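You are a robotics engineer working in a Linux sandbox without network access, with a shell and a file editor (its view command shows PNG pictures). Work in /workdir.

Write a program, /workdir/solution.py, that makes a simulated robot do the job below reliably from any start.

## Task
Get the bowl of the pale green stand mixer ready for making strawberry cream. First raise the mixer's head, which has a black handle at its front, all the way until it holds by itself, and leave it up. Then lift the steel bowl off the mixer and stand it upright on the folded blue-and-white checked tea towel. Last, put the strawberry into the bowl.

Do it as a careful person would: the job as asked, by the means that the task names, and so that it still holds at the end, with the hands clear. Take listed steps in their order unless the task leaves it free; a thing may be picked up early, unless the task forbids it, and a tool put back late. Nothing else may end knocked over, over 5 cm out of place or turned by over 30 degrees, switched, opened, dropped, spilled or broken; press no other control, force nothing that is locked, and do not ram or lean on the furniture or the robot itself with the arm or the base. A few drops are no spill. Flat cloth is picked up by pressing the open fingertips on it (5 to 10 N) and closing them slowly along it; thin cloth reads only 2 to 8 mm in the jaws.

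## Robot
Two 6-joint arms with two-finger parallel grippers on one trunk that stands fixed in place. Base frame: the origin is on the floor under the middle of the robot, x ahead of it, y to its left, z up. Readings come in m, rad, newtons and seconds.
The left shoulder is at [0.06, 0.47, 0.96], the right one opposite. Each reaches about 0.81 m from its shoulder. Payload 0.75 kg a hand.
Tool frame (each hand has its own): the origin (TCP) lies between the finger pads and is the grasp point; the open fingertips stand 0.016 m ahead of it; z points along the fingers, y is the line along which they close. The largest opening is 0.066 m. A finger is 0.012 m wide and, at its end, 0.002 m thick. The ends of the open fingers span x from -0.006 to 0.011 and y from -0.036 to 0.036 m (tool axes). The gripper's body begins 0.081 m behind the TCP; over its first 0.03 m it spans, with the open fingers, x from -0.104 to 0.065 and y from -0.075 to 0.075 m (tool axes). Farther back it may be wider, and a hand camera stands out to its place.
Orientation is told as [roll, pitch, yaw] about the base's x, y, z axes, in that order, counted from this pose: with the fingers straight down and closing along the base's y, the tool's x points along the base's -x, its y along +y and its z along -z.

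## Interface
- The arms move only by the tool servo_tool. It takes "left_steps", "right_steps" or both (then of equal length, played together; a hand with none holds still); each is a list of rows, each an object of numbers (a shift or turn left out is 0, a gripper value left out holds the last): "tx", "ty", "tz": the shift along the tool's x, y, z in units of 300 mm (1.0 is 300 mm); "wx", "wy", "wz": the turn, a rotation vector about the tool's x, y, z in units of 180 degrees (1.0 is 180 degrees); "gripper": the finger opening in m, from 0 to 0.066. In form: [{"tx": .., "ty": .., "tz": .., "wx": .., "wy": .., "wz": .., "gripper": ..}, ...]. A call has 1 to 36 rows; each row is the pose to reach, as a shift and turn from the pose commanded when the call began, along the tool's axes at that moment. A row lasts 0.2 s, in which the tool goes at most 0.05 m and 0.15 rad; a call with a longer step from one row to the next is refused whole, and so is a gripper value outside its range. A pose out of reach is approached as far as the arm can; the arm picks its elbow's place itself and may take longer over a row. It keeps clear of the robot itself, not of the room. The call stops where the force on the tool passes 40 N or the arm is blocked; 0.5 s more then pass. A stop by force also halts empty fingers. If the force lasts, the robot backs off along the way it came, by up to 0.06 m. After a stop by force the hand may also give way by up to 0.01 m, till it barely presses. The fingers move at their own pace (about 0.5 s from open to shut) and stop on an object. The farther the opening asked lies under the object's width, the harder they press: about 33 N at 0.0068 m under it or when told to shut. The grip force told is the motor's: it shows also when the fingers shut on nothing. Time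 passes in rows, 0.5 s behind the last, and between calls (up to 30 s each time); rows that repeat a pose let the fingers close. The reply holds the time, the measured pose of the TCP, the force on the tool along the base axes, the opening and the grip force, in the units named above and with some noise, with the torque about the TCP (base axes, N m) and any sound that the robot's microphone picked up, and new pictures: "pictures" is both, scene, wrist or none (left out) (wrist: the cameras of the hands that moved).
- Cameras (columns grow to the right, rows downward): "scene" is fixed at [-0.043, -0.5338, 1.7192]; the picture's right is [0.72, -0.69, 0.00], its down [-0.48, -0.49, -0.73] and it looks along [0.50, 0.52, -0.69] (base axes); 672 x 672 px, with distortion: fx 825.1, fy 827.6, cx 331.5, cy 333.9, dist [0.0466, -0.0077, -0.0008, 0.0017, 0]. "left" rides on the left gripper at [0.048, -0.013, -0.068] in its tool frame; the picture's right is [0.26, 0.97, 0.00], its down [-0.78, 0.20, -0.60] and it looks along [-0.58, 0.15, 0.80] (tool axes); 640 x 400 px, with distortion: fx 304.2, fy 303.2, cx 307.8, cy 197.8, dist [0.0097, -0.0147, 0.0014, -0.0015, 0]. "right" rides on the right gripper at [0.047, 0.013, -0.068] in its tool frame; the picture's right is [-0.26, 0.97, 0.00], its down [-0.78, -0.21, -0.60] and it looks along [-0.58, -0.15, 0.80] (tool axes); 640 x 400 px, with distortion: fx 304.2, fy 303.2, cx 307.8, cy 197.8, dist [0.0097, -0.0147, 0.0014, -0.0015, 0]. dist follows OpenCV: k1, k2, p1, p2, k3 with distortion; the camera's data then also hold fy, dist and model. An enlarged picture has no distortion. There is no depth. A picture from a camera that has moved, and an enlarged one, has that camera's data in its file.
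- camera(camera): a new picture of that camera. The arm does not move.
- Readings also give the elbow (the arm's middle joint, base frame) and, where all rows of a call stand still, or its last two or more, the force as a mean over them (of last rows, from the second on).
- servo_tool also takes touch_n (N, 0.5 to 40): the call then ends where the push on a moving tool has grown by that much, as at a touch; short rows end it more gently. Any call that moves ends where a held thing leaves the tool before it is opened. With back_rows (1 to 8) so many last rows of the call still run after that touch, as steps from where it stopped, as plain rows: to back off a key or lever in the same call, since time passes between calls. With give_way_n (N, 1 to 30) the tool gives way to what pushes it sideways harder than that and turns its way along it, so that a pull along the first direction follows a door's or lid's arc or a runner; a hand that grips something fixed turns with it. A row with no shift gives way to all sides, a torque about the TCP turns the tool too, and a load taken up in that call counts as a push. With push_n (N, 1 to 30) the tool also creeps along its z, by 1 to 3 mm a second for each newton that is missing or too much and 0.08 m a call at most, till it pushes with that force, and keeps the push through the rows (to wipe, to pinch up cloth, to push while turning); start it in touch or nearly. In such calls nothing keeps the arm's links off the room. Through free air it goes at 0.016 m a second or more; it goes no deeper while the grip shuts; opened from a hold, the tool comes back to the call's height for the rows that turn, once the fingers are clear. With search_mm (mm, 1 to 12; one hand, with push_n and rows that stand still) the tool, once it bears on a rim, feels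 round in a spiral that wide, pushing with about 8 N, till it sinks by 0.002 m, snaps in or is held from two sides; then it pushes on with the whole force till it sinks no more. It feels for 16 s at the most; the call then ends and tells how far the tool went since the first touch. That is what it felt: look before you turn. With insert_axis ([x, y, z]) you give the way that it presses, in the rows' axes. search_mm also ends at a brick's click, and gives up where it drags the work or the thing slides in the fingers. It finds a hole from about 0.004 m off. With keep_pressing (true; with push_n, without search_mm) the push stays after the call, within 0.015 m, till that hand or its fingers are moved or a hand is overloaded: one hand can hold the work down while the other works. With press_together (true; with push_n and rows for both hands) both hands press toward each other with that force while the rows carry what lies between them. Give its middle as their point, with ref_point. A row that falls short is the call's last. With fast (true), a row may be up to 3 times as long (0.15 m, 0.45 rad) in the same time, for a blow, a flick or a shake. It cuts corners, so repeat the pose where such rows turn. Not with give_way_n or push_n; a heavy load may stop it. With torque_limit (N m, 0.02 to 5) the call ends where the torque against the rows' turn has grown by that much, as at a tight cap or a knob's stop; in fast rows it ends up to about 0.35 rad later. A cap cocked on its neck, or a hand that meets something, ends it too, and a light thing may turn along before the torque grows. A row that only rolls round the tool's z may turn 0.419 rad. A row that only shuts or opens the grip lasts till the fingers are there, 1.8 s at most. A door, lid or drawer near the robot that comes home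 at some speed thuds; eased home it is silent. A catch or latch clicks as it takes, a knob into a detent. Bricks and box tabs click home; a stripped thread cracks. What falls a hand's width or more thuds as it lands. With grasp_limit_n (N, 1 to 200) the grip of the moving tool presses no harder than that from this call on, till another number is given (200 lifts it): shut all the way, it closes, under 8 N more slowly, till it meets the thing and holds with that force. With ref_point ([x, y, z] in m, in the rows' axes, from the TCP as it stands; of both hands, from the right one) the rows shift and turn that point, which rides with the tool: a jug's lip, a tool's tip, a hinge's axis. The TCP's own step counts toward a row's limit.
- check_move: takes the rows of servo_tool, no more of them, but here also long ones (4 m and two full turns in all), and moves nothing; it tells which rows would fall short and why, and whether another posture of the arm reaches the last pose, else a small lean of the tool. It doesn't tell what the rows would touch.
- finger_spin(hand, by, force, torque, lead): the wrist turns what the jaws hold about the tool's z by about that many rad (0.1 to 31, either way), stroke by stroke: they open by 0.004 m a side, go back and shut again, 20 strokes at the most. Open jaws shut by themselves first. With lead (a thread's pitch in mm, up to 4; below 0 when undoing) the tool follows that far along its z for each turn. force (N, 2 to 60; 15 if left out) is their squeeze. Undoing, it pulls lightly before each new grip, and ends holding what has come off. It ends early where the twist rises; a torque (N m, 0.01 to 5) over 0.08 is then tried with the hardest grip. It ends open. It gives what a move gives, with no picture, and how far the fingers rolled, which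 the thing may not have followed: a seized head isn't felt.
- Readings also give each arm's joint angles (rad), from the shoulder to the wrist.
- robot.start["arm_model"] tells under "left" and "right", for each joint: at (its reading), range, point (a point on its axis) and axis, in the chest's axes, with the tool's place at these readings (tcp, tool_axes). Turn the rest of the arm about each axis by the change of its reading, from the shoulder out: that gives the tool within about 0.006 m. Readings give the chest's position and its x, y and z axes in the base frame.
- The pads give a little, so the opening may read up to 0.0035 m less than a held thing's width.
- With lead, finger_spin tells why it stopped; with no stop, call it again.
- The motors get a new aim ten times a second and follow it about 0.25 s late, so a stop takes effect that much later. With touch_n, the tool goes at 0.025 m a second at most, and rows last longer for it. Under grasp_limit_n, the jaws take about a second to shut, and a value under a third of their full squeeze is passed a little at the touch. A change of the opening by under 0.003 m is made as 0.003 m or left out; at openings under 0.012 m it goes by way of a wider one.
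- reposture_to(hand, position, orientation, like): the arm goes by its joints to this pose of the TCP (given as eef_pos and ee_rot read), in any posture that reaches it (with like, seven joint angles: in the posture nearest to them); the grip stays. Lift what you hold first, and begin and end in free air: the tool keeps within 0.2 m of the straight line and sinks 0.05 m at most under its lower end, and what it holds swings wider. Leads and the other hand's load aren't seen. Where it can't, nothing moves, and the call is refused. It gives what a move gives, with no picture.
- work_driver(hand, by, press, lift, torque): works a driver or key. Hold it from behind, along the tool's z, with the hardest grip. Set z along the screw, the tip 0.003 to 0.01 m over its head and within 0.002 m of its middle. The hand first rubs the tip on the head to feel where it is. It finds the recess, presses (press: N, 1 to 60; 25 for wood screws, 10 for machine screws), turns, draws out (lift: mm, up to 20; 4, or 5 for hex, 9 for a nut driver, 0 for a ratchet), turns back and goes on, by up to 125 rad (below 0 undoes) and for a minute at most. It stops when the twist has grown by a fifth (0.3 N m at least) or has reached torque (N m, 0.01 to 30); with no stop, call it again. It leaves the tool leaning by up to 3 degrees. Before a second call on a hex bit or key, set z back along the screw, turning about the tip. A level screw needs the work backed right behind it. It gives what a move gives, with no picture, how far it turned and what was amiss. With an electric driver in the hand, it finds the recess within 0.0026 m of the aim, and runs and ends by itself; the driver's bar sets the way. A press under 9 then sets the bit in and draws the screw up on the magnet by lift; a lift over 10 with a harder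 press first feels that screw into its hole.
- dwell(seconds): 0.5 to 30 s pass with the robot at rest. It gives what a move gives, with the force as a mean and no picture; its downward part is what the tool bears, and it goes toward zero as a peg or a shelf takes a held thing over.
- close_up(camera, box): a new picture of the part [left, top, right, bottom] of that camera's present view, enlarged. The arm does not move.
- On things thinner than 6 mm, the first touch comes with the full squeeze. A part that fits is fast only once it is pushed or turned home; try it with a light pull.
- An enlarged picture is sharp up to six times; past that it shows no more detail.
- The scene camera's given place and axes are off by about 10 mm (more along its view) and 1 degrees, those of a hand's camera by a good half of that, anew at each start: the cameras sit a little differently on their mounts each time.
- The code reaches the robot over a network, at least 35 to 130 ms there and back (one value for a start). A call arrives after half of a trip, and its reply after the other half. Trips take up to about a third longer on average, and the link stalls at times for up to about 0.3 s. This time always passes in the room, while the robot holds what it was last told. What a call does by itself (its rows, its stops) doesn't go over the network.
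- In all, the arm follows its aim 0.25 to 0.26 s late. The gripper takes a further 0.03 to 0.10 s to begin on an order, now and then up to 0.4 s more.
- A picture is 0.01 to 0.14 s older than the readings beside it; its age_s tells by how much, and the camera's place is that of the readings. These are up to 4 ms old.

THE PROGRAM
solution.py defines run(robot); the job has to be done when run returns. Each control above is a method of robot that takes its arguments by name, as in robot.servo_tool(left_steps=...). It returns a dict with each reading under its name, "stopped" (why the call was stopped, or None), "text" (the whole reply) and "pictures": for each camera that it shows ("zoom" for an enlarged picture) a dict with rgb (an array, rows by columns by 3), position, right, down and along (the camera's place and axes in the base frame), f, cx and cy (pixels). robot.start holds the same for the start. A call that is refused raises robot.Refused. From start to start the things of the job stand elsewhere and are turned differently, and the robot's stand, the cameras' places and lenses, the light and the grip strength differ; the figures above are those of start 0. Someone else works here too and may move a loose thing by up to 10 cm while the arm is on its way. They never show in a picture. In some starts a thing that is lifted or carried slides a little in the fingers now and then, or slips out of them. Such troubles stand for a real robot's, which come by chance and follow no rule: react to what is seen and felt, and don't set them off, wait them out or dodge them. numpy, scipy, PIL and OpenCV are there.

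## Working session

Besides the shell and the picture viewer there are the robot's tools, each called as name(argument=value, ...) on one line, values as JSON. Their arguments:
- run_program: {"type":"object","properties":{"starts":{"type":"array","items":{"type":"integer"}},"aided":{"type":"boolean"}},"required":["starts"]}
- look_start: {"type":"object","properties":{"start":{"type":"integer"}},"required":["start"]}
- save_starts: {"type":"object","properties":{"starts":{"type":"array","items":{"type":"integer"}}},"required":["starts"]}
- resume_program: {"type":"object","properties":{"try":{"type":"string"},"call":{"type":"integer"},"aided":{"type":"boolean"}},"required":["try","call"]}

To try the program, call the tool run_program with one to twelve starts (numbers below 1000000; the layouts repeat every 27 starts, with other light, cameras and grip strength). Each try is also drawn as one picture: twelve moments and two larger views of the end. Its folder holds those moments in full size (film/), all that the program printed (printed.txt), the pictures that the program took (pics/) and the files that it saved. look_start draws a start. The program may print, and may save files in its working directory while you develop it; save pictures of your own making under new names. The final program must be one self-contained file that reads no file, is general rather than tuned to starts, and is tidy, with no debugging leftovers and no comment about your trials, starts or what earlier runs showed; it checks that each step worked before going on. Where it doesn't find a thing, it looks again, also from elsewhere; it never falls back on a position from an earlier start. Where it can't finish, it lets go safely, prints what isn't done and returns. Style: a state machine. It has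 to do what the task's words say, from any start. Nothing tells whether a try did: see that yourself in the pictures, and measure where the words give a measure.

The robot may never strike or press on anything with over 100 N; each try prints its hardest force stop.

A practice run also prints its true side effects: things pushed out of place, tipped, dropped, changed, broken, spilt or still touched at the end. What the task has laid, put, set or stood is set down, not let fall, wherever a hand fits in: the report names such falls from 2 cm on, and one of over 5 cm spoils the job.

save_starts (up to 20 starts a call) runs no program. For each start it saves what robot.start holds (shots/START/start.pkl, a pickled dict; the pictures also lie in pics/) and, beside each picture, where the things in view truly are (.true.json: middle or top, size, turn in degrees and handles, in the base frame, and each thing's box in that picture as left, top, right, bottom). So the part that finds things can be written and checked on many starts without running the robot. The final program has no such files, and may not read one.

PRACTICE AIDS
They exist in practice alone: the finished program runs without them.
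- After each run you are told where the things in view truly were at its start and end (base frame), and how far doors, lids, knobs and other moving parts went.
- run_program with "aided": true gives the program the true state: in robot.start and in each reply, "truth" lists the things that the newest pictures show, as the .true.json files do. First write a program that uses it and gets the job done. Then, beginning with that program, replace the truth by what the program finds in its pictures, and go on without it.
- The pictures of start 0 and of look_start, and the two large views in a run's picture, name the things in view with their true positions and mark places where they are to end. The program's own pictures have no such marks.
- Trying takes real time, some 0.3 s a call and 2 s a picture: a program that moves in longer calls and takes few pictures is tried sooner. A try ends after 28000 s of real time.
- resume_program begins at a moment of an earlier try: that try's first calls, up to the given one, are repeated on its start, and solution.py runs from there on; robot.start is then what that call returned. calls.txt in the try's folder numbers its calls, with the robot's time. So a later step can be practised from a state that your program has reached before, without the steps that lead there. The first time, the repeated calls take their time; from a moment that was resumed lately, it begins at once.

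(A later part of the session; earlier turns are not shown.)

```bash
cd /workdir/dev; cat g_job.py
```

```text
# ---------------------------------------------------------------- the job

STEPS = {"head": "raising the mixer's head", "bowl": "standing the bowl on the towel",
         "berry": "putting the strawberry into the bowl"}
MOST_TRIES, MOST_TROUBLES = 7, 25
MIXER = ("head", "handle", "foot")
LANDMARKS = MIXER + ("rim",)
HEAD_UP, HEAD_HOLDS = 46.5 * DEG, 44 * DEG
BOWL_CENTRED, BOWL_ON_TOWEL, BOWL_TILT = 0.02, 0.04, 6 * DEG
BERRY_FORCE = 6.0
LOOKOUTS = np.array([(0.0, -0.3, 1.5, 0, 1.1, 0), (0.6, -0.3, 1.5, 0, 0.9, 0), (1.0, -0.3, 1.5, 0, 1.1, 0)])


class Job:
    """A state machine: each state is a method that gives the next state.

    The checks of the three steps lead one to the next. They are gone through after each step and after any trouble.
    """

    def __init__(self, robot):
        self.robot = robot
        self.estimate, self.world = Estimate(), World()
        self.arms = {side: Arm(robot, side, self.estimate) for side in ("left", "right")}
        self.planner = Planner(self.world, self.arms)
        self.hold = self.goal = None
        self.tries = dict.fromkeys(STEPS, 0)
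        self.done = set()

    # Looking

    def picture(self, name):
        return self.robot.camera(camera=name)["pictures"][name]

    def view(self, name, picture=None):
        """A view through a camera, and that camera's pose as a function of the estimate."""
        picture = picture or self.picture(name)
        given = camera_pose(picture)
        occluders = [points for side, arm in self.arms.items() if side != name for points in arm.silhouettes()]
        if name == "scene":
            def camera(estimate):
                return estimate.base @ estimate.with_error(name, given)
        else:
            arm = self.arms[name]
            reading, root = arm.reading, pose(arm.shoulder)
            mount = inv(root @ linkage(reading)[2]) @ given
            occluders += list(placed(arm.tool, fingers(arm.opening, FINGER_WEDGE)))
            if isinstance(self.hold, BerryGrip) and arm.holding:
                occluders.append(placed(arm.tool, HELD_BERRY))

            def camera(estimate):
                return estimate.base @ root @ linkage(reading + estimate[name])[2] @ estimate.with_error(name, mount)
        return View(picture, camera(self.estimate), occluders), camera

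    def calibrate_camera(self, arm, picture):
        """Finds how a hand's camera sits on its mount from where it sees the fingers."""
        wedges = [Solid(points) for points in fingers(arm.opening, FINGER_WEDGE)]

        def outlines(view):
            rows = np.vstack([wedge.outline(view.eye, 0.002) for wedge in wedges])
            return {"fingers": ("any", rows[rows[:, 0, 2] > -0.03])}

        fit, after = self.estimate.fit(View(picture, arm.mount), lambda estimate: estimate.with_error(arm.side, arm.mount),
                                       outlines, (0.0005, 0.002))
        arm.calibrated = fit.holds("fingers", 40, 0.75)
        if arm.calibrated:
            self.estimate.adopt(after)

    def look(self, name, things=LANDMARKS):
        """Takes a picture and corrects the estimate by the known things in it; gives the view and if that worked."""
        picture = self.picture(name)
        if name != "scene" and not self.arms[name].calibrated and self.arms[name].opening > OPEN - 0.003:
            self.calibrate_camera(self.arms[name], picture)
        self.estimate.loosen("mixer" if name == "scene" else name, 0.05 if name == "scene" else 0.1)
        view, camera = self.view(name, picture)
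        fit, after = self.estimate.fit(view, camera, self.world.outlines(*things), (0.001, 0.002 if name == "scene" else 0.004))
        if not (fit.holds(None, 22, 0.55) or fit.holds("rim", 14, 0.75)):
            return view, False
        self.estimate.adopt(after)
        return fit.view, True

    def locate_mixer(self, name, picture=None):
        """Looks for the shut mixer anywhere in a picture, and for the towel and the strawberry round it."""
        view, camera = self.view(name, picture)

        def tried(guess):
            self.estimate.guess_mixer(guess)
            return self.estimate.fit(view, camera, self.world.outlines(*LANDMARKS), (0.001, 0.002))

        def support(option):
            fit = option[0]
            return sum(fit.found.values()) * (fit.holds("head", 40, 0.6) and fit.holds("rim", 15, 0.65))

        best = max(map(tried, mixer_guesses(view, self.world)), key=support, default=None)
        if not best or not support(best):
            self.estimate.guess_mixer(pose())
            return False
        fit, after = tried(inv(best[1].base))
        self.estimate.adopt(after)
        self.world.towel = find_towel(fit.view, self.world)
        self.world.berry = find_berry(fit.view, self.world)
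        return True

    def inspect(self, arm, target, distance, things=LANDMARKS, tries=3, margin=0.09):
        """Looks at a target with a hand's camera, from one place after another."""
        eyes = []
        for q in itertools.islice(self.planner.viewpoints(arm, target, distance, margin), 150):
            eye = (arm.tool_at(q) @ arm.mount)[:3, 3]
            if all(norm(eye - other) > 0.4 * distance for other in eyes):
                eyes.append(eye)
                if self.planner.route(arm, q):
                    self.go(arm, q)
                    yield self.look(arm.side, things)
                if len(eyes) == tries:
                    return

    def search(self, finder, targets, things=LANDMARKS):
        """What a finder makes out: in the scene camera, then there with the arms away, then in the hands' cameras."""
        def views():
            yield self.look("scene", things)[0]
            if self.park():
                yield self.look("scene", things)[0]
            for target in targets:
                for arm in sorted(self.arms.values(), key=lambda arm: norm(arm.root[:3, 3] - target)):
                    for view, _ in self.inspect(arm, target, 0.35, things, tries=2):
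                        yield view

        return first_found(finder(view, self.world) for view in views())

    def get_bearings(self, arm, *targets):
        """Shows the mixer or its bowl to a hand's camera, so that this arm knows where it is."""
        if not any([any(seen for _, seen in self.inspect(arm, target, 0.3)) for target in targets]):
            raise Trouble(f"the {arm.side} hand's camera does not make out the mixer")
        arm.oriented = True

    def plan(self, planning):
        """A plan that begins with a grip, made anew if that grip's arm first has to get its bearings."""
        plan = planning()
        if plan[0].arm.oriented:
            return plan
        self.get_bearings(plan[0].arm, self.world.head_front, self.world.bowl[:3, 3])
        return self.plan(planning)

    # Moving

    def settle(self, arm, goal, tolerance=0.003, **options):
        """Takes up what the soft joints have fallen short of a goal."""
        for _ in range(3):
            if norm(gap(arm.tool, arm.tool_at(goal)) * np.repeat([1, 0.1], 3)) < tolerance:
                return
            arm.play([goal], **options)

    def swing(self, arm, goal, margin=0.04, pace=1.0):
        """Goes to a posture through free air."""
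        for _ in range(5):
            arm.renew_aim()
            way = self.planner.route(arm, goal, margin)
            if way is None:
                raise Trouble(f"the {arm.side} arm has no free way")
            if arm.play(way, pace) and np.abs(arm.joints - goal).max() < 0.15:
                return
        raise Trouble(f"the {arm.side} arm does not get through")

    def park(self, but=None):
        """Brings the arms back to where they rested at first; True if one had to move."""
        away = [arm for arm in self.arms.values() if arm is not but and np.abs(arm.joints - arm.parked).max() > 0.15]
        for arm in away:
            self.swing(arm, arm.parked)
        return bool(away)

    def go(self, arm, goal, **options):
        """Only one arm is at work at a time."""
        self.park(but=arm)
        self.swing(arm, goal, **options)

    def slide(self, arm, tools, pace=0.5, tolerance=0.003, **options):
        """Follows a run of poses that begins about where the hand is."""
        tools = [within_reach(arm, tool) for tool in along(tools)]
        for _ in range(8):
            path = arm.trace(tools, arm.joints)
            if path is None:
                raise Trouble(f"the {arm.side} arm cannot follow its way")
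            if arm.play(path[1:] or path, pace, **options):
                return self.settle(arm, path[-1], tolerance, **options)
            if arm.joints[2] > max(arm.straight, STRAIGHT_ELBOW):
                break
            tools = tools[np.argmin([norm(gap(arm.tool, tool)[:3]) for tool in tools]):]
        raise Trouble(f"the {arm.side} arm was stopped")

    def lower(self, arm, height):
        """Sinks a laden hand to a height and hardly further, since pressing on the rim would tip the bowl."""
        low = shifted(arm.tool, UP * min(height - arm.tool[2, 3], -0.003))
        self.slide(arm, [arm.tool, low], 0.18, 1.0, loaded=True, floor=low[2, 3] - 0.003)

    def let_go(self):
        """Opens the hand that is at a thing and draws it back the way it came."""
        grip, arm = self.hold, self.hold.arm
        self.hold, arm.least_opening = None, 0.0
        arm.unload()
        arm.straight = STRAIGHT_ELBOW
        arm.open(grip.opening)
        for _ in range(2):
            with contextlib.suppress(Trouble):
                self.slide(arm, grip.way_out(self.world), 0.3, 0.02, hold_tip=True)
                break
        arm.open()

    def attempt(self, step, state):
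        """The first state of a step that is not done, as long as it has tries left."""
        self.done.discard(step)
        self.tries[step] += 1
        return state if self.tries[step] <= MOST_TRIES else self.finish

    def give_up(self, step, reason):
        print(reason)
        self.done.discard(step)
        return self.finish

    # States: finding the mixer

    def find_mixer(self):
        for side, arm in self.arms.items():
            self.calibrate_camera(arm, self.robot.start["pictures"][side])
        if self.locate_mixer("scene", self.robot.start["pictures"]["scene"]):
            return self.attempt("head", self.grasp_handle)
        for arm in self.arms.values():
            for lookout in LOOKOUTS:
                arm.play([lookout])
                if self.locate_mixer("scene") or self.locate_mixer(arm.side):
                    return self.attempt("head", self.grasp_handle)
            arm.play([arm.rest])
        print("The mixer was not found.")
        return self.report

    # States: the head

    def check_head(self):
        angle = self.search(find_head, [self.world.head_front], ("rim", "foot"))
        if angle is None:
            return self.give_up("head", "The mixer's head cannot be made out.")
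        self.world.set_head(np.clip(angle, 0, HEAD_TRAVEL))
        if angle < (HEAD_HOLDS if "head" in self.done or self.tries["head"] > 3 else HEAD_UP):
            return self.attempt("head", self.grasp_handle)
        self.done.add("head")
        return self.check_bowl

    def grasp_handle(self):
        self.get_bearings(self.planner.handle_grip()[0].arm, self.world.head_front)
        grip, start = self.planner.handle_grip()
        arm, tool = grip.arm, grip.tool(self.world.angle)
        self.go(arm, start)
        self.look(arm.side)
        self.hold = grip
        self.slide(arm, [backed(tool, 0.09), backed(tool, 0.045)])
        self.look(arm.side)
        arm.open(0.04)
        self.slide(arm, [backed(tool, 0.045), backed(tool, 0.03)])
        self.slide(arm, [backed(tool, 0.03), tool], pace=0.3)
        if not arm.grasp(0.003, 0.018):
            raise Trouble("the fingers missed the handle")
        return self.raise_head

    def push_handle(self, step, lever=0.0):
        """Carries the held handle on by a step, the arm bearing against it along its arc only; False if stopped."""
        grip, arm, angle = self.hold, self.hold.arm, self.world.angle
        grip.go_on_from(angle)
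        path = arm.trace(grip.arc(angle, angle + step, lever), arm.joints)
        if path is None:
            return False
        arm.direct_load(raising_direction(arm.tool[:3, 3]), 0.062)
        arm.sag[2] -= 0.0002 * max(arm.stretching_force - 5, 0)
        free = arm.play(path[1:], 0.25, loaded=True, hold_tip=True)
        if not free:
            arm.load *= 0.4
        return free

    def renew_hold(self):
        """Takes the handle, which has slid deep into the jaws, with the fingertips again."""
        arm = self.hold.arm
        arm.unload()
        arm.open(0.018)
        self.slide(arm, [arm.tool, backed(arm.tool, 0.012)], 0.3, 0.006, hold_tip=True)
        if not arm.grasp(0.003, 0.018):
            raise Trouble("the fingers missed the handle")

    def raise_head(self):
        """Where the shoulder is too weak for the head, the wrist levers it up and the shoulder follows unloaded."""
        grip, arm = self.hold, self.hold.arm
        on_pads = arm.opening

        def ahead():
            """How far the handle lies ahead of the grasp point: the jaws widen toward the palm."""
            return np.interp(on_pads - arm.opening, [0.0008, 0.0027, 0.0046], [0.009, 0.002, -0.006])

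        def handle_angle():
            return azimuth(backed(arm.tool, -ahead())[[0, 2], 3])

        zero = handle_angle() - self.world.angle
        step, stalls, levering, renewals = 2 * DEG, 0, bool(grip.side), 0 if grip.side else 2
        for _ in range(80):
            before = self.world.angle
            if levering:
                self.push_handle(0, -LEVER)
                step = np.clip(HEAD_TRAVEL + DEG - before, 1.5 * DEG, 4.6 * DEG)
            free = self.push_handle(step, LEVER * levering)
            self.world.set_head(np.clip(handle_angle() - zero, 0, HEAD_TRAVEL))
            gain, left = self.world.angle - before, HEAD_TRAVEL - self.world.angle
            stalls = stalls + 1 if gain < (0.5 if levering else 0.2) * DEG else 0
            if left < 0.3 * DEG or stalls > 14 or (left < 2.5 * DEG and (stalls > 1 - levering or not free)):
                break
            if 1.5 * DEG < left < 9 * DEG and ahead() < 0.003 and renewals:
                self.renew_hold()
                renewals -= 1
            levering = bool(grip.side) or (left > HEAD_TRAVEL / 2 and (levering or stalls > 7))
            step = np.clip(1.2 * gain, 1.2 * DEG, 5 * DEG if left > 12 * DEG else 2 * DEG)
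        self.let_go()
        return self.check_head

    # States: the bowl

    def check_bowl(self):
        world = self.world
        if world.towel is None or world.off_towel(placed(world.bowl, BOWL_MIDDLE)) > TOWEL_SIDE:
            known = [] if world.towel is None else [world.towel[:3, 3]]
            world.towel = self.search(find_towel, known + list(ROUND_MIXER), MIXER)
            if world.towel is None:
                return self.give_up("bowl", "The towel was not found.")
        found = self.search(find_bowl_and_towel, [world.bowl[:3, 3], world.towel[:3, 3]], MIXER)
        if found is None:
            return self.give_up("bowl", "The bowl was not found.")
        bowl, world.towel = found
        world.set_bowl(bowl)
        allowed = BOWL_ON_TOWEL if "bowl" in self.done or self.tries["bowl"] > 3 else BOWL_CENTRED
        if world.off_towel(placed(bowl, BOWL_FOOT)) > allowed or bowl[2, 2] < np.cos(BOWL_TILT):
            return self.attempt("bowl", self.grasp_bowl)
        self.done.add("bowl")
        return self.finish if "berry" in self.done else self.check_berry

    def grasp_bowl(self):
        grip, start, self.goal = self.plan(self.planner.rim_grip)
        arm, way = grip.arm, grip.way_in(self.world.bowl)
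        self.go(arm, start)
        if not self.look(arm.side, ("rim", "foot"))[1]:
            raise Trouble("the bowl's rim is not where it was")
        self.hold = grip
        self.slide(arm, way[:2])
        arm.open(grip.opening)
        self.slide(arm, way[1:], pace=0.4)
        if not arm.grasp(0.0012, 0.014):
            raise Trouble("the fingers missed the bowl's rim")
        return self.carry_bowl

    def move_bowl(self, way, tolerance):
        """Carries the held bowl through some poses, in short parts so that the arm keeps up with its load."""
        for first in range(0, len(way) - 1, 3):
            tools = [self.hold.tool(bowl) for bowl in way[first:first + 4]]
            self.slide(self.hold.arm, tools, 0.4, tolerance if first + 4 >= len(way) else 0.015)

    def carry_bowl(self):
        grip, arm = self.hold, self.hold.arm
        way = self.planner.carrying(grip, self.goal, arm.joints)[1]
        if way is None:
            raise Trouble("the bowl has no free way")
        arm.take_up(placed(inv(grip.in_bowl), BOWL_MIDDLE))
        self.move_bowl([grip.bowl(), way[0]], 0.007)
        if grip.bowl()[2, 3] < way[0][2, 3] - 0.018:
            raise Trouble("the bowl does not come up")
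        self.move_bowl(way, 0.01)
        return self.aim_bowl

    def aim_bowl(self):
        """Sees how the bowl hangs and where the towel is by now, and brings the bowl upright over it."""
        grip, arm, world = self.hold, self.hold.arm, self.world
        world.set_bowl(grip.bowl())
        view, _ = self.look("scene", MIXER)
        hanging = first_found(fit_bowl(view, world, [world.bowl], [shift] * 3 + [swing] * 3, grip.in_bowl[:3, 3])
                              for shift, swing in ((0.004, 0.1), (0.012, 0.2)))
        if hanging is not None:
            world.set_bowl(hanging)
            grip.in_bowl = inv(hanging) @ arm.tool
        towel = find_towel(view, world)
        if towel is not None:
            world.towel = towel
        goals = by_cost(self.planner.bowl_goals(grip, np.arange(-45, 46, 5)))
        way = first_found(self.planner.carrying(grip, goal, arm.joints)[1] for _, goal in goals)
        if way is not None:
            self.move_bowl([world.bowl] + way[1:], 0.02)
        return self.stand_bowl

    def stand_bowl(self):
        """Lowers the held bowl till it stands, and lets go of it."""
        grip, arm, world = self.hold, self.hold.arm, self.world
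        bowl = grip.bowl()
        standing = world.level_under(bowl[:3, 3], 0.04) + BOWL_HEIGHT + arm.tool[2, 3] - bowl[2, 3]
        self.lower(arm, standing)
        arm.put_down()
        self.lower(arm, standing - 0.004)
        world.set_bowl(grip.bowl())
        self.let_go()
        return self.check_head

    # States: the strawberry

    def check_berry(self):
        world, berry = self.world, None
        inside = placed(world.bowl, -UP * (BOWL_DEPTH - BERRY_HEIGHT / 2))
        known = [] if world.berry is None else [world.berry]
        if known and world.in_bowl(world.berry):
            arm = min(self.arms.values(), key=lambda arm: norm(arm.tool[:3, 3] - inside))
            berry = first_found(find_berry(view, world) for view, _ in self.inspect(arm, inside, 0.3, tries=2))
        world.berry = berry if berry is not None else self.search(find_berry, known + [inside] + list(ROUND_MIXER))
        if world.berry is None:
            return self.give_up("berry", "The strawberry was not found.")
        if not world.in_bowl(world.berry):
            return self.attempt("berry", self.grasp_berry)
        self.done.add("berry")
        self.park()
        return self.check_head

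    def follow_berry(self, arm):
        """Takes the strawberry's place from a hand's camera; its size there also tells how high the hand is."""
        view, camera = self.view(arm.side)
        known = self.world.berry
        spots = [view.eye + ray * distance for ray, distance in berry_sightings(view)]
        spot = min(spots, key=lambda spot: norm(spot - known), default=None)
        if spot is None or norm(spot - known) > 0.05:
            raise Trouble("the strawberry is not where it was")
        sighted = placed(inv(view.camera), spot)
        self.estimate.loosen(arm.side, 0.2)
        self.estimate.correct(lambda estimate: placed(camera(estimate), sighted)[2] - known[2], 0.002)
        self.world.berry = placed(camera(self.estimate), sighted) * FLAT + known[2] * UP

    def grasp_berry(self):
        grip, start = self.plan(self.planner.berry_grip)
        arm, world = grip.arm, self.world
        self.go(arm, start)
        self.look(arm.side)
        self.follow_berry(arm)
        if self.planner.hand_room(grip.tool(world.berry), berry=False, table=False) < 0:
            raise Trouble("the strawberry lies too near something else for this grip")
        self.hold = grip
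        self.slide(arm, [arm.tool, backed(grip.tool(world.berry), 0.045)])
        self.follow_berry(arm)
        self.slide(arm, [arm.tool, backed(grip.tool(world.berry), 0.035), grip.tool(world.berry)], 0.3)
        if not arm.grasp(0.018, 0.045, BERRY_FORCE):
            raise Trouble("the fingers missed the strawberry")
        return self.carry_berry

    def carry_berry(self):
        grip, arm, world = self.hold, self.hold.arm, self.world
        self.slide(arm, grip.way_out(world), 0.4, 0.02)
        world.berry = None
        self.go(arm, grip.above, margin=0.03, pace=0.6)
        if world.in_bowl(grip.goal[:3, 3]) and not self.look(arm.side)[1]:
            bowl = find_bowl(self.look("scene", MIXER)[0], world)
            if bowl is not None:
                grip.goal = shifted(grip.goal, (bowl - world.bowl)[:3, 3] * FLAT)
                world.set_bowl(bowl)
        top, higher, goal = way_up(grip.goal)[::-1]
        arm.straight = STRAIGHT_ELBOW_SINKING
        self.slide(arm, [arm.tool, top, higher], tolerance=0.008)
        self.slide(arm, [higher, goal], 0.35, 0.005)
        return self.release_berry

    def release_berry(self):
        self.world.berry = self.hold.arm.tool[:3, 3]
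        self.let_go()
        return self.check_berry

    # States: trouble and the end

    def recover(self):
        """Puts down what is held and frees the hand."""
        grip, world = self.hold, self.world
        if grip is None:
            return self.check_head
        arm, tool = grip.arm, grip.arm.tool
        holding, arm.least_opening = arm.holding, 0.0
        if isinstance(grip, RimGrip) and arm.burden is not None:
            if holding:
                return self.stand_bowl
            world.set_bowl(grip.bowl())
        if isinstance(grip, BerryGrip) and holding:
            inside = world.in_bowl(tool[:3, 3])
            floor = world.bowl[2, 3] - BOWL_DEPTH if inside else world.level_under(tool[:3, 3], 0.04)
            self.slide(arm, [tool, shifted(tool, UP * (floor + BERRY_HEIGHT - tool[2, 3]))], 0.3, 0.01)
            return self.release_berry
        self.let_go()
        return self.check_head

    def finish(self):
        with contextlib.suppress(Trouble):
            self.park()
        return self.report

    def report(self):
        undone = [words for step, words in STEPS.items() if step not in self.done]
        print("Not done: " + "; ".join(undone) + "." if undone else "Done.")

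    def perform(self, state):
        return state()

    def run(self):
        state, troubles = self.find_mixer, 0
        while state:
            try:
                state = self.perform(state)
            except Trouble as trouble:
                print(f"Trouble: {trouble}.")
                troubles += 1
                if not self.tries["head"] or troubles > MOST_TROUBLES + 2:
                    state = self.report
                else:
                    state = self.recover if troubles < MOST_TROUBLES or self.hold else self.finish


def run(robot):
    Job(robot).run()
```

```bash
cd /workdir/dev; cat z_dev.py t15.py util.py build.sh x13.py; cat ../ev.sh ../s4.sh
```

```text
# ================= dev only
import pickle, base64, time as _time, traceback
np.set_printoptions(suppress=True, linewidth=220)
RESUME = None
import builtins
def print(*a):
    with open('log.txt', 'a') as f: builtins.print(*a, file=f)
class Spy:
    def __init__(s, robot): s.r = robot; s.start = robot.start; s.Refused = robot.Refused; s.n = 0; s.truth = {}; s.note(robot.start); s.job = None
    def note(s, r):
        for t in r.get('truth') or []: s.truth[t['name']] = t
    def __getattr__(s, name):
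        def call(**kw):
            r = getattr(s.r, name)(**kw); s.n += 1; s.note(r); s.last = r
            if name == 'reposture_to': print('* skip_to', r['stopped'])
            if name == 'servo_tool':
                k = 'left' if 'left_steps' in kw else 'right'
                ex = [l.replace('the force on the tool passed its limit at 40 N (the readings are from after the stop)', 'FORCE').replace('; the commanded pose is now the measured one', '').replace(' (left hand)', '').replace(' (right hand)', '')[:150] for l in r['text'].split('\n') if l and not l.startswith(('t:', 'left_', 'right_', 'chest', 'right joints', 'left joints', 'stops so'))]
                s.line = f"   #{s.n} t={r['t']:.0f} {k[0]} rows={len(kw[k+'_steps'])} F={r[k+'_wrist_force']} w={r[k+'_width']} g={r[k+'_grasp_force']}" + (f' {ex}' if ex else '')
            return r
        return call
_command = Arm.command
def command(self, rows, **o):
    try: r = _command(self, rows, **o)
    except Trouble: print(getattr(self.robot, 'line', '')); raise
    print(self.robot.line, 'p', (self.tool[:3, 3]*1e3).round().astype(int), 'q', self.joints.round(2)); return r
def torques(arm, r):
    q = arm.reading; T = linkage(q)[2]
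    J = np.column_stack([gap(T, linkage(q + d)[2]) for d in np.eye(6)*1e-5])*1e5
    return -J.T @ np.r_[r[arm.side + '_wrist_force'], r[arm.side + '_moment']]
_follow = Arm.follow
VERBOSE = False
def follow(self, aims, pace, floor=None):
    ok = _follow(self, aims, pace, floor)
    if VERBOSE: print('      lead', ((self.aim - self.reading)*1e3).round().astype(int))
    return ok
Arm.follow = follow
Arm.command = command
LAST = [None]; STOP_AT = None
_efit = Estimate.fit
def efit(s, *a):
    r = _efit(s, *a); LAST[0] = r[0]; return r
Estimate.fit = efit
def traced(name, fmt):
    f = globals()[name]
    def g(*a):
        r = f(*a); print('*', name, None if r is None else fmt(r)); return r
    globals()[name] = g
mm = lambda v: (np.asarray(v)*1e3).round().astype(int)
traced('find_head', lambda a: round(a/DEG, 1)); traced('find_towel', lambda t: (mm(t[:2, 3]), round(azimuth(t[:3, 0])/DEG))); traced('find_berry', mm)
traced('fit_bowl', lambda b: f'mid {mm(placed(b, [0, 0, -.075]))} foot {mm(placed(b, [0, 0, -.15]))} tilt {np.arccos(min(b[2, 2], 1))/DEG:.1f}')
_rg = Planner.rim_grip
def rg(s):
    g, q, goal = _rg(s); print('* rim_grip', g.arm.side, round(g.bearing/DEG), round(g.tilt/DEG), g.flip, round(g.lean/DEG), mm(goal[:3, 3]), round(azimuth(goal[:3, 0])/DEG)); return g, q, goal
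Planner.rim_grip = rg
_bg = Planner.berry_grip
def bg(s):
    g, q = _bg(s); print('* berry_grip', g.arm.side, 'tilt', round(np.arccos(-g.axes[2, 2])/DEG), 'goal', mm(g.goal[:3, 3]), round(np.arccos(-g.goal[2, 2])/DEG), q.round(1), g.above.round(1)); return g, q
Planner.berry_grip = bg
_sh = World.set_head
class DevJob(Job):
    def push_handle(s, *a):
        r = Job.push_handle(s, *a); print('from', round(s.world.angle/DEG, 1)); return r
    def true_mixer(s):
        T = s.robot.truth
        if 'stand mixer head' not in T: return None
        H = T['stand mixer head']; return pose(H['pivot'], about_z(azimuth(np.cross(UP, H['axis']))))
    def draw(s, picture, view, outl, tag=''):
        im = (255*(picture['rgb'][..., ::-1]/255.)**.75).astype(np.uint8).copy()
        im[view.hidden > 0] = im[view.hidden > 0]*0.85+[30, 0, 0]
        for name, (cue, rows) in outl.items():
            if len(rows):
                for p in view.project(rows[view.shows(rows[:, 0]), 0]): cv2.circle(im, tuple((p*8).astype(int)), 9, {'green': (0, 0, 255), 'dark': (0, 255, 255), 'any': (0, 255, 0), 'blue': (255, 0, 255)}[cue], -1, cv2.LINE_AA, 3)
        cv2.putText(im, f'{s.robot.n} {tag}', (4, 16), 0, 0.6, (0, 255, 255), 2); cv2.imwrite(f'fit_{s.robot.n:03d}.jpg', im)
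    def picture(s, name):
        s.pic = Job.picture(s, name); return s.pic
    def look(s, name, things=LANDMARKS):
        before = {k: a.tool for k, a in s.arms.items()}
        view, ok = Job.look(s, name, things); f = LAST[0]; M = s.true_mixer()
        d = gap(before[name], s.arms[name].tool) if name != 'scene' else f.x
        print(f'  look#{s.robot.n}', name, ok, ' '.join(f'{k}:{f.found[k]}/{f.tried[k]}' for k in f.found), 'shift', (d[:3]*1e3).round(1), np.degrees(d[3:]).round(1), '|z|', norm(f.z).round(1), '' if M is None else 'mixer err '+str((gap(M, inv(s.estimate.base))*1e3).round()[[0, 1, 2, 5]]))
        s.draw(s.pic, f.view, f.outlines(f.view), name); return view, ok
    def true(s):
        T, M = s.robot.truth, s.true_mixer()
        if M is None: return ''
        out = f"head {T['stand mixer head']['now']}"
        if 'mixer bowl' in T:
            b = T['mixer bowl']; yaw = b['yaw']*DEG - azimuth(M[:3, 0]); c = placed(inv(M), b['centre']) - 0.0185*heading(yaw)
            out += f" bowl {(c*1e3).round().astype(int)} tilt {b['tilt']} yaw {(yaw/DEG - 90 + 180) % 360 - 180:.0f} foot {b['foot_top_z'][0]}"
        for k in ('folded tea towel', 'hulled strawberry'):
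            if k in T: out += f" {k.split()[-1]} {(placed(inv(M), T[k]['centre'])*1e3).round().astype(int)}"
        return out
    def move_bowl(s, way, tolerance):
        Job.move_bowl(s, way, tolerance); print('* moved', s.true(), 'nominal', (s.hold.bowl()[:3, 3]*1e3).round(), 'load', (s.hold.arm.load*1e3).round())
    def follow_berry(s, arm):
        b = arm.tool
        try: Job.follow_berry(s, arm)
        finally: print('* follow', mm(s.world.berry), 'shift', mm(gap(b, arm.tool)[:3]))
    def let_go(s):
        print('* let go', s.true()); Job.let_go(s)
    def dump(s, name):
        D = dict(est={k: getattr(s.estimate, k) for k in ('x', 'cover', 'mixer', 'base')}, world=(s.world.angle, s.world.bowl, s.world.towel, s.world.berry), truth=s.robot.truth, n=s.robot.n,
                 arms={k: {n: v for n, v in a.__dict__.items() if n not in ('robot', 'estimate')} for k, a in s.arms.items()},
                 job={k: v for k, v in s.__dict__.items() if isinstance(v, (int, float, str, bool, list, dict, set, np.ndarray)) and k not in ('arms', 'pic')})
        if isinstance(getattr(s, 'hold', None), (RimGrip, HandleGrip, BerryGrip)): D['hold'] = (type(s.hold).__name__, s.hold.arm.side, {k: v for k, v in s.hold.__dict__.items() if k != 'arm'})
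        pickle.dump(D, open(f'state_{s.robot.n:03d}_{name}.pkl', 'wb'))
    def perform(s, state):
        T = s.robot.truth
        print(f'== {state.__name__} call {s.robot.n} cpu {_time.process_time():.0f}', s.true()); s.dump(state.__name__)
        if state.__name__ == STOP_AT: return None
        return state()
def restore(spy):
    D = pickle.loads(base64.b64decode(RESUME)); s = object.__new__(DevJob); s.robot = spy; s.estimate = Estimate(); s.estimate.__dict__.update(D['est']); s.world = World(); s.__dict__.update(D['job'])
    s.world.set_head(D['world'][0]); s.world.set_bowl(D['world'][1]); s.world.towel, s.world.berry = D['world'][2:]; s.arms = {}; spy.truth = {**D['truth'], **spy.truth}; spy.n = D['n']
    for k, v in D['arms'].items(): a = s.arms[k] = object.__new__(Arm); a.__dict__.update(v); a.robot, a.estimate = spy, s.estimate
    s.hold = None
    if 'done' not in D['job']: s.done = set(STEPS) - set(s.undone); s.tries = dict(head=1, bowl=0, berry=0)
    if 'hold' in D: s.hold = object.__new__(globals()[D['hold'][0]]); s.hold.__dict__.update(D['hold'][2]); s.hold.arm = s.arms[D['hold'][1]]
    for a in s.arms.values():
        if not hasattr(a, 'straight'): a.straight = STRAIGHT_ELBOW; a.sag = a.sag - droop(a.reading)
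        a.__dict__.setdefault('burden', None); a.__dict__.setdefault('overloaded', False); a.signs = np.array([-1, 1, 1, -1, 1, -1]) if a.side == 'left' else np.ones(6); a.__dict__.setdefault('least_opening', 0.0); a.__dict__.setdefault('oriented', a.side == D.get('hold', (0, 0))[1])
    [a.read(spy.start) for a in s.arms.values()]; s.planner = Planner(s.world, s.arms); return s
def run(robot):
    spy = Spy(robot); job = restore(spy) if RESUME else DevJob(spy)
    if RESUME: job.find_mixer = getattr(job, FIRST)
    try: job.run()
    except Exception: print(traceback.format_exc())
    job.dump('end')
from util import *
import re, os
def cases():
    for run in ['047_start64','047_start65','047_start55','047_start57','047_start54','042_start54','041_start46','042_start66','040_start49']:
        calls=[int(l.split()[0]) for l in open(f'../runs/{run}/calls.txt') if 'camera' in l]
        pngs=[p for p in sorted(glob.glob(f'../runs/{run}/pics/*.png')) if '/000_' not in p]
        if run.startswith('041'): yield run,'078_finish','../runs/041_start46/pics/080_scene.png',None; continue
        m=dict(zip(calls,pngs)); states=sorted(glob.glob(f'../runs/{run}/state_*_check_bowl.pkl'))
        prev=None
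        for f in states[:4]:
            n=int(f.split('state_')[1][:3]); k=min((c for c in m if c>n and 'scene' in m[c]), default=None)
            if k==n+1: yield run, f'{n:03d}_check_bowl', m[k], None
def truth(s):
    T=s.truth; H=T['stand mixer head']; M=pose(H['pivot'], about_z(azimuth(np.cross(UP,H['axis'])))); b=T['mixer bowl']
    c=placed(inv(M), b['centre']); h=placed(inv(M), b['handles'][0]); return c-0.0185*unit(h-c), b['tilt']
def resting(world, rim, lean):
    axes = turn(lean) @ about_z(azimuth(world.bowl[:3, 0]))
    return pose(rim * FLAT + UP * (TABLE + TOWEL_HEIGHT / 2 - (BOWL @ axes[2]).min()), axes)
def outl(world):
    def f(view):
        r=world.outlines('rim')(view); rows=world.bowl_hull.outline(view.eye,0.008)
        rows=rows[placed(inv(world.bowl),rows[:,0])[:,2]<-0.005]
        r['body']=('any',rows[world.in_sight(view.eye,rows[:,0])] if len(rows) else rows); return r
    return f
if __name__=='__main__':
  ims=[]
  for run,st,png,_ in cases():
    s=load(run,st); s.hold=None; d=pic(png); view,_=s.view('scene',d); world=s.world; tm,tt=truth(s); t=time.time()
    centre=(SEAT+world.towel[:3,3])/2; shifts=lattice((-0.24,0.24),(-0.28,0.28),(0,0),0.012)
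    G=[]
    for lean in [np.zeros(3)]+list(ring(TIPPED,0,16)):
        g=resting(world,centre,lean); w=world.with_bowl(g)
        rim=circle_outline(g,BOWL_RADIUS)[::2]; body=w.bowl_hull.outline(view.eye,0.012); body=body[placed(inv(g),body[:,0])[:,2]<-0.005]
        if abs(unit(g[:3,3]-view.eye)@g[:3,2])<0.25: rim=rim[::2]
        rows=np.vstack([rim,body])
        sc=view.edge_score('any',view.project(rows[:,:1]+shifts).swapaxes(1,2),view.normals(rows),3)/len(rows)
        G.append((-sc.max(),shifted(g,shifts[sc.argmax()])))
    R=[]
    for c,g in by_cost(G)[:6]:
        for k in range(2):
            fit=Fit(view,outl(world.with_bowl(g)),np.diag([0.012,0.012,0.015,0.15,0.15,0.001]),g[:3,3]); g=fit.carry(g)
        R.append((-sum(fit.found.values())/(sum(fit.tried.values())+30),round(-c,2),fit,g))
    R=by_cost(R)
    print(run,st,'true',(tm*1e3).round(),tt,round(time.time()-t,1))
    last=None
    for c,c0,fit,g in R:
        mid=placed(g,BOWL_MIDDLE)
        if last is None or norm(mid-last)>0.03:
            print('   ',round(-c,2),c0,' '.join(f'{k}:{fit.found[k]}/{fit.tried[k]}' for k in fit.found),'err',round(norm(mid-tm)*1e3),'tilt',round(np.arccos(min(g[2,2],1))/DEG))
            if last is not None: break
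            last=mid
    ims.append(overlay(d,view,outl(world.with_bowl(R[0][3]))(view),run[4:]+' '+st[:3]))
  sheet(ims,7,250)
import json,pickle,glob,sys,time
for f in ('a_base.py','b_shapes.py','c_view.py','d_arm.py','e_world.py','f_plan.py','g_job.py'): exec(compile(open('/workdir/dev/'+f).read(),f,'exec'))
np.set_printoptions(suppress=True,linewidth=200)
def pic(png):
    d=json.load(open(png[:-3]+'json')); d['rgb']=cv2.imread(png)[...,::-1].copy(); return d
def truth_of(s):
    T={x['name']:x for x in json.load(open(f'/workdir/shots/{s if s<40 else s%27}/pics/000_scene.true.json'))['things']}
    return T,pose(T['stand mixer head']['pivot'],about_z(np.radians(T['mixer bowl']['yaw']-90)))
def overlay(d,view,outl,extra=None):
    im=(255*(d['rgb'][...,::-1]/255.)**.75).astype(np.uint8).copy()
    im[view.hidden>0]=im[view.hidden>0]*0.7+[60,0,0]
    for name,(cue,rows) in outl.items():
        if len(rows):
            for p in view.project(rows[view.shows(rows[:,0]),0]): cv2.circle(im,tuple((p*8).astype(int)),9,{'green':(0,0,255),'dark':(0,255,255),'any':(0,255,0),'blue':(255,0,255),'red':(255,255,0)}[cue],-1,cv2.LINE_AA,3)
    if extra: cv2.putText(im,extra,(4,16),0,0.5,(0,255,255))
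    return im
def sheet(ims,cols,w,out='/tmp/a.png'):
    ims=[cv2.resize(i,(w,int(i.shape[0]*w/i.shape[1])),interpolation=cv2.INTER_AREA) for i in ims]; h=max(i.shape[0] for i in ims)
    M=np.zeros((h*((len(ims)+cols-1)//cols),w*cols,3),np.uint8)
    for k,i in enumerate(ims): M[h*(k//cols):h*(k//cols)+i.shape[0],w*(k%cols):w*(k%cols+1)]=i
    cv2.imwrite(out,M)
class Fake:
    class Refused(Exception): pass
    def __init__(s,n): s.start=pickle.load(open(f'/workdir/shots/{n}/start.pkl','rb'))
def load(run, state):
    D = pickle.load(open(sorted(glob.glob(f'/workdir/runs/{run}/state_*{state}.pkl'))[-1], 'rb')); s = object.__new__(Job); s.estimate = Estimate(); s.estimate.__dict__.update(D['est']); s.world = World(); s.__dict__.update(D['job'])
    s.world.set_head(D['world'][0]); s.world.set_bowl(D['world'][1]); s.world.towel, s.world.berry = D['world'][2:]; s.arms = {}; s.truth = D['truth']
    for k, v in D['arms'].items(): a = s.arms[k] = object.__new__(Arm); a.__dict__.update(v); a.estimate = s.estimate; a.straight = STRAIGHT_ELBOW
    if 'hold' in D: s.hold = object.__new__(globals()[D['hold'][0]]); s.hold.__dict__.update(D['hold'][2]); s.hold.arm = s.arms[D['hold'][1]]
    s.planner = Planner(s.world, s.arms); return s
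#!/bin/bash
# build.sh [final] | build.sh dev [extra.py] [state.pkl first_state]
cd /workdir/dev
cat a_base.py b_shapes.py c_view.py d_arm.py e_world.py f_plan.py g_job.py > ../solution.py
if [ "$1" = dev ]; then cat z_dev.py >> ../solution.py; [ -n "$2" ] && [ "$2" != - ] && cat $2 >> ../solution.py
 if [ -n "$3" ]; then echo "RESUME='$(base64 -w0 $3)'; FIRST='$4'" >> ../solution.py; fi; fi
python -m py_compile ../solution.py
# rehearsal: the bowl is let go where its middle passes a place at the foot's edge
_mb = DevJob.move_bowl
def mb(s, way, tolerance):
    DROP_Y = -0.115 - 0.05 * (float(s.robot.start['pictures']['scene']['rgb'].sum() % 97) / 97)
    if getattr(s, 'dropped', False) or way[-1][1, 3] > DROP_Y: return _mb(s, way, tolerance)
    s.dropped = True
    fine = along(way, 0.005); k = next(i for i, b in enumerate(fine) if b[1, 3] < DROP_Y)
    _mb(s, [b for b in way if b[1, 3] > DROP_Y] + [fine[k]], 0.01)
    s.hold.arm.open(0.036); s.hold.arm.command([{'gripper': 0.0}]*3); s.picture('scene'); print('* dropped', DROP_Y, s.true())
    if s.hold.arm.opening > 0.002: s.hold.arm.open(0.036)
    raise Trouble('rehearsed slip')
DevJob.move_bowl = mb
#!/bin/bash
# one line of states and troubles per try
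for d in /workdir/runs/$1_start*; do
 echo -n "$(basename $d): "; grep -E '^==|^Trouble|^Not done|^Done|^The |Error|skip_to|look#.* False|heard|left the tool' $d/log.txt | sed -E 's/^== ([a-z_]+) call ([0-9]+).*/\1@\2/; s/^ +look#([0-9]+) ([a-z]+) False.*/[no fit \2#\1]/; s/^ +#([0-9]+) t=.*\[(.*(heard|left the tool).*)\].*/[#\1 \2]/' | grep -vE '^(check_|finish|report|find_mixer|release|stand_bowl|aim_bowl|raise_head)' | tr '\n' ' ' | cut -c1-${2:-600}; echo
done
#!/bin/bash
# compact events
/workdir/s3.sh $1 ${2:-find_mixer} 400 | sed -E 's/head [0-9.-]+ bowl/bowl/; s/ towel \[ ?86 -220 -224\]//; s/ mixer err.*//; s/strawberry \[/berry [/; s/ cpu [0-9]+//' | cut -c1-${3:-150}
```

```bash
cd /workdir/dev; python t15.py 2>&1 | cut -c1-120 | head -120
```

```text
047_start64 033_check_bowl true [ 205.    0. -120.] 0 1.4
    0.53 0.46 rim:78/90 body:7/39 err 45 tilt 2
    0.48 0.46 rim:64/90 body:23/63 err 361 tilt 53
047_start64 052_check_bowl true [ 240. -185. -153.] 44 1.4
    0.57 0.47 rim:40/53 body:39/55 err 13 tilt 41
    0.35 0.48 rim:44/90 body:9/30 err 58 tilt 47
047_start64 075_check_bowl true [ 240. -185. -153.] 44 1.4
    0.48 0.54 rim:54/90 body:35/66 err 45 tilt 46
    0.38 0.54 rim:31/90 body:41/72 err 22 tilt 39
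047_start64 091_check_bowl true [ 240. -185. -153.] 44 1.4
    0.48 0.56 rim:52/90 body:36/62 err 42 tilt 45
    0.44 0.57 rim:34/90 body:49/70 err 21 tilt 39
047_start65 069_check_bowl true [ 206.   -0. -120.] 0 1.4
    0.39 0.51 rim:36/90 body:32/56 err 240 tilt 47
047_start65 099_check_bowl true [ 204.  -13. -120.] 0 1.4
    0.47 0.52 rim:26/34 body:8/8 err 359 tilt 43
    0.42 0.53 rim:33/70 body:33/56 err 229 tilt 47
047_start65 133_check_bowl true [ 204. -184. -151.] 49 1.3
    0.65 0.61 rim:42/47 body:28/30 err 38 tilt 44
    0.46 0.48 rim:12/36 body:48/65 err 69 tilt 41
047_start65 152_check_bowl true [ 204. -184. -151.] 49 1.3
    0.77 0.59 rim:89/90 body:47/56 err 19 tilt 51
    0.59 0.59 rim:49/90 body:52/52 err 42 tilt 37
047_start55 042_check_bowl true [ 205.   -0. -120.] 0 1.4
    0.49 0.51 rim:39/81 body:43/56 err 86 tilt 39
    0.48 0.53 rim:57/90 body:27/54 err 8 tilt 2
047_start55 064_check_bowl true [ 209. -192. -154.] 13 1.3
    0.78 0.58 rim:86/90 body:51/56 err 11 tilt 11
047_start55 068_check_bowl true [ 227. -211. -161.] 0 1.3
    0.64 0.63 rim:72/83 body:43/66 err 19 tilt 2
    0.51 0.54 rim:62/87 body:21/47 err 38 tilt 49
047_start55 099_check_bowl true [  83. -228. -144.] 0 1.1
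    0.45 0.52 rim:41/57 body:7/19 err 24 tilt 47
    0.34 0.52 rim:11/17 body:12/20 err 190 tilt 57
047_start57 033_check_bowl true [ 205.    0. -120.] 0 1.3
    0.64 0.46 rim:31/31 body:23/24 err 66 tilt 4
    0.41 0.48 rim:52/90 body:24/67 err 307 tilt 40
047_start57 052_check_bowl true [ 177. -116. -126.] 0 1.3
    0.52 0.49 rim:15/15 body:29/39 err 55 tilt 6
    0.51 0.48 rim:34/41 body:28/50 err 42 tilt 49
047_start57 088_check_bowl true [  72. -226. -144.] 0 1.3
    0.46 0.52 rim:32/50 body:12/15 err 21 tilt 52
    0.45 0.56 rim:25/43 body:20/26 err 93 tilt 47
047_start57 117_check_bowl true [  72. -226. -144.] 0 1.3
    0.65 0.6 rim:88/90 body:30/62 err 6 tilt 1
    0.5 0.51 rim:54/90 body:32/52 err 32 tilt 51
047_start54 043_check_bowl true [ 205.    0. -120.] 0 1.3
    0.39 0.52 rim:32/90 body:36/56 err 279 tilt 38
    0.29 0.48 rim:27/90 body:17/30 err 229 tilt 42
047_start54 059_check_bowl true [ 205.    0. -120.] 0 1.1
    0.44 0.52 rim:38/54 body:2/7 err 239 tilt 35
    0.4 0.55 rim:24/56 body:31/52 err 215 tilt 46
047_start54 063_check_bowl true [ 205.    0. -120.] 0 1.1
    0.52 0.51 rim:73/90 body:18/54 err 15 tilt 2
    0.44 0.52 rim:38/54 body:2/7 err 239 tilt 36
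047_start54 067_check_bowl true [ 205.    0. -120.] 0 1.0
    0.55 0.52 rim:77/90 body:19/54 err 15 tilt 2
    0.44 0.52 rim:38/54 body:2/7 err 240 tilt 35
042_start54 045_check_bowl true [ 205.    0. -120.] 0 1.3
    0.36 0.49 rim:38/90 body:30/70 err 289 tilt 39
    0.29 0.48 rim:31/90 body:14/34 err 228 tilt 42
042_start54 078_check_bowl true [ 129. -247. -136.] 44 1.2
    0.67 0.61 rim:52/58 body:27/30 err 15 tilt 37
    0.57 0.53 rim:47/63 body:14/14 err 33 tilt 30
042_start54 088_check_bowl true [ 129. -247. -136.] 44 1.3
    0.69 0.66 rim:67/73 body:14/14 err 12 tilt 40
    0.49 0.55 rim:43/79 body:32/44 err 27 tilt 47
042_start54 097_check_bowl true [ 129. -247. -136.] 44 1.2
    0.74 0.57 rim:77/77 body:23/28 err 14 tilt 39
    0.44 0.6 rim:30/49 body:8/8 err 339 tilt 31
041_start46 078_finish true [ 217. -218. -153.] 43 1.3
    0.6 0.6 rim:79/90 body:30/63 err 17 tilt 44
    0.45 0.59 rim:53/90 body:16/34 err 37 tilt 45
042_start66 033_check_bowl true [ 205.    0. -120.] 0 1.4
    0.52 0.5 rim:67/90 body:23/53 err 26 tilt 3
    0.51 0.5 rim:43/90 body:49/62 err 78 tilt 51
042_start66 055_check_bowl true [  72. -252. -144.] 0 1.3
    0.62 0.44 rim:83/90 body:23/52 err 17 tilt 1
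    0.45 0.46 rim:51/90 body:15/26 err 30 tilt 34
042_start66 085_check_bowl true [  86. -223. -144.] 0 1.4
    0.39 0.47 rim:24/52 body:20/30 err 191 tilt 43
    0.32 0.41 rim:37/81 body:3/14 err 156 tilt 42
042_start66 116_check_bowl true [  86. -223. -144.] 0 1.5
    0.64 0.46 rim:85/90 body:25/52 err 22 tilt 2
    0.43 0.43 rim:46/90 body:14/18 err 30 tilt 35
040_start49 044_check_bowl true [ 205.    0. -120.] 0 1.4
    0.34 0.44 rim:30/73 body:22/51 err 410 tilt 45
    0.34 0.44 rim:51/90 body:9/58 err 342 tilt 63
040_start49 063_check_bowl true [ 184.  -97. -126.] 0 1.3
    0.53 0.56 rim:75/90 body:19/56 err 25 tilt 1
    0.41 0.48 rim:25/59 body:34/55 err 199 tilt 50
040_start49 068_check_bowl true [ 184.  -97. -126.] 0 1.3
    0.53 0.52 rim:52/90 body:27/30 err 36 tilt 45
    0.31 0.48 rim:40/90 body:17/63 err 291 tilt 50
040_start49 099_check_bowl true [ 113. -204. -144.] 0 1.3
    0.66 0.62 rim:87/90 body:35/66 err 9 tilt 0
    0.58 0.48 rim:40/49 body:47/72 err 50 tilt 73
```

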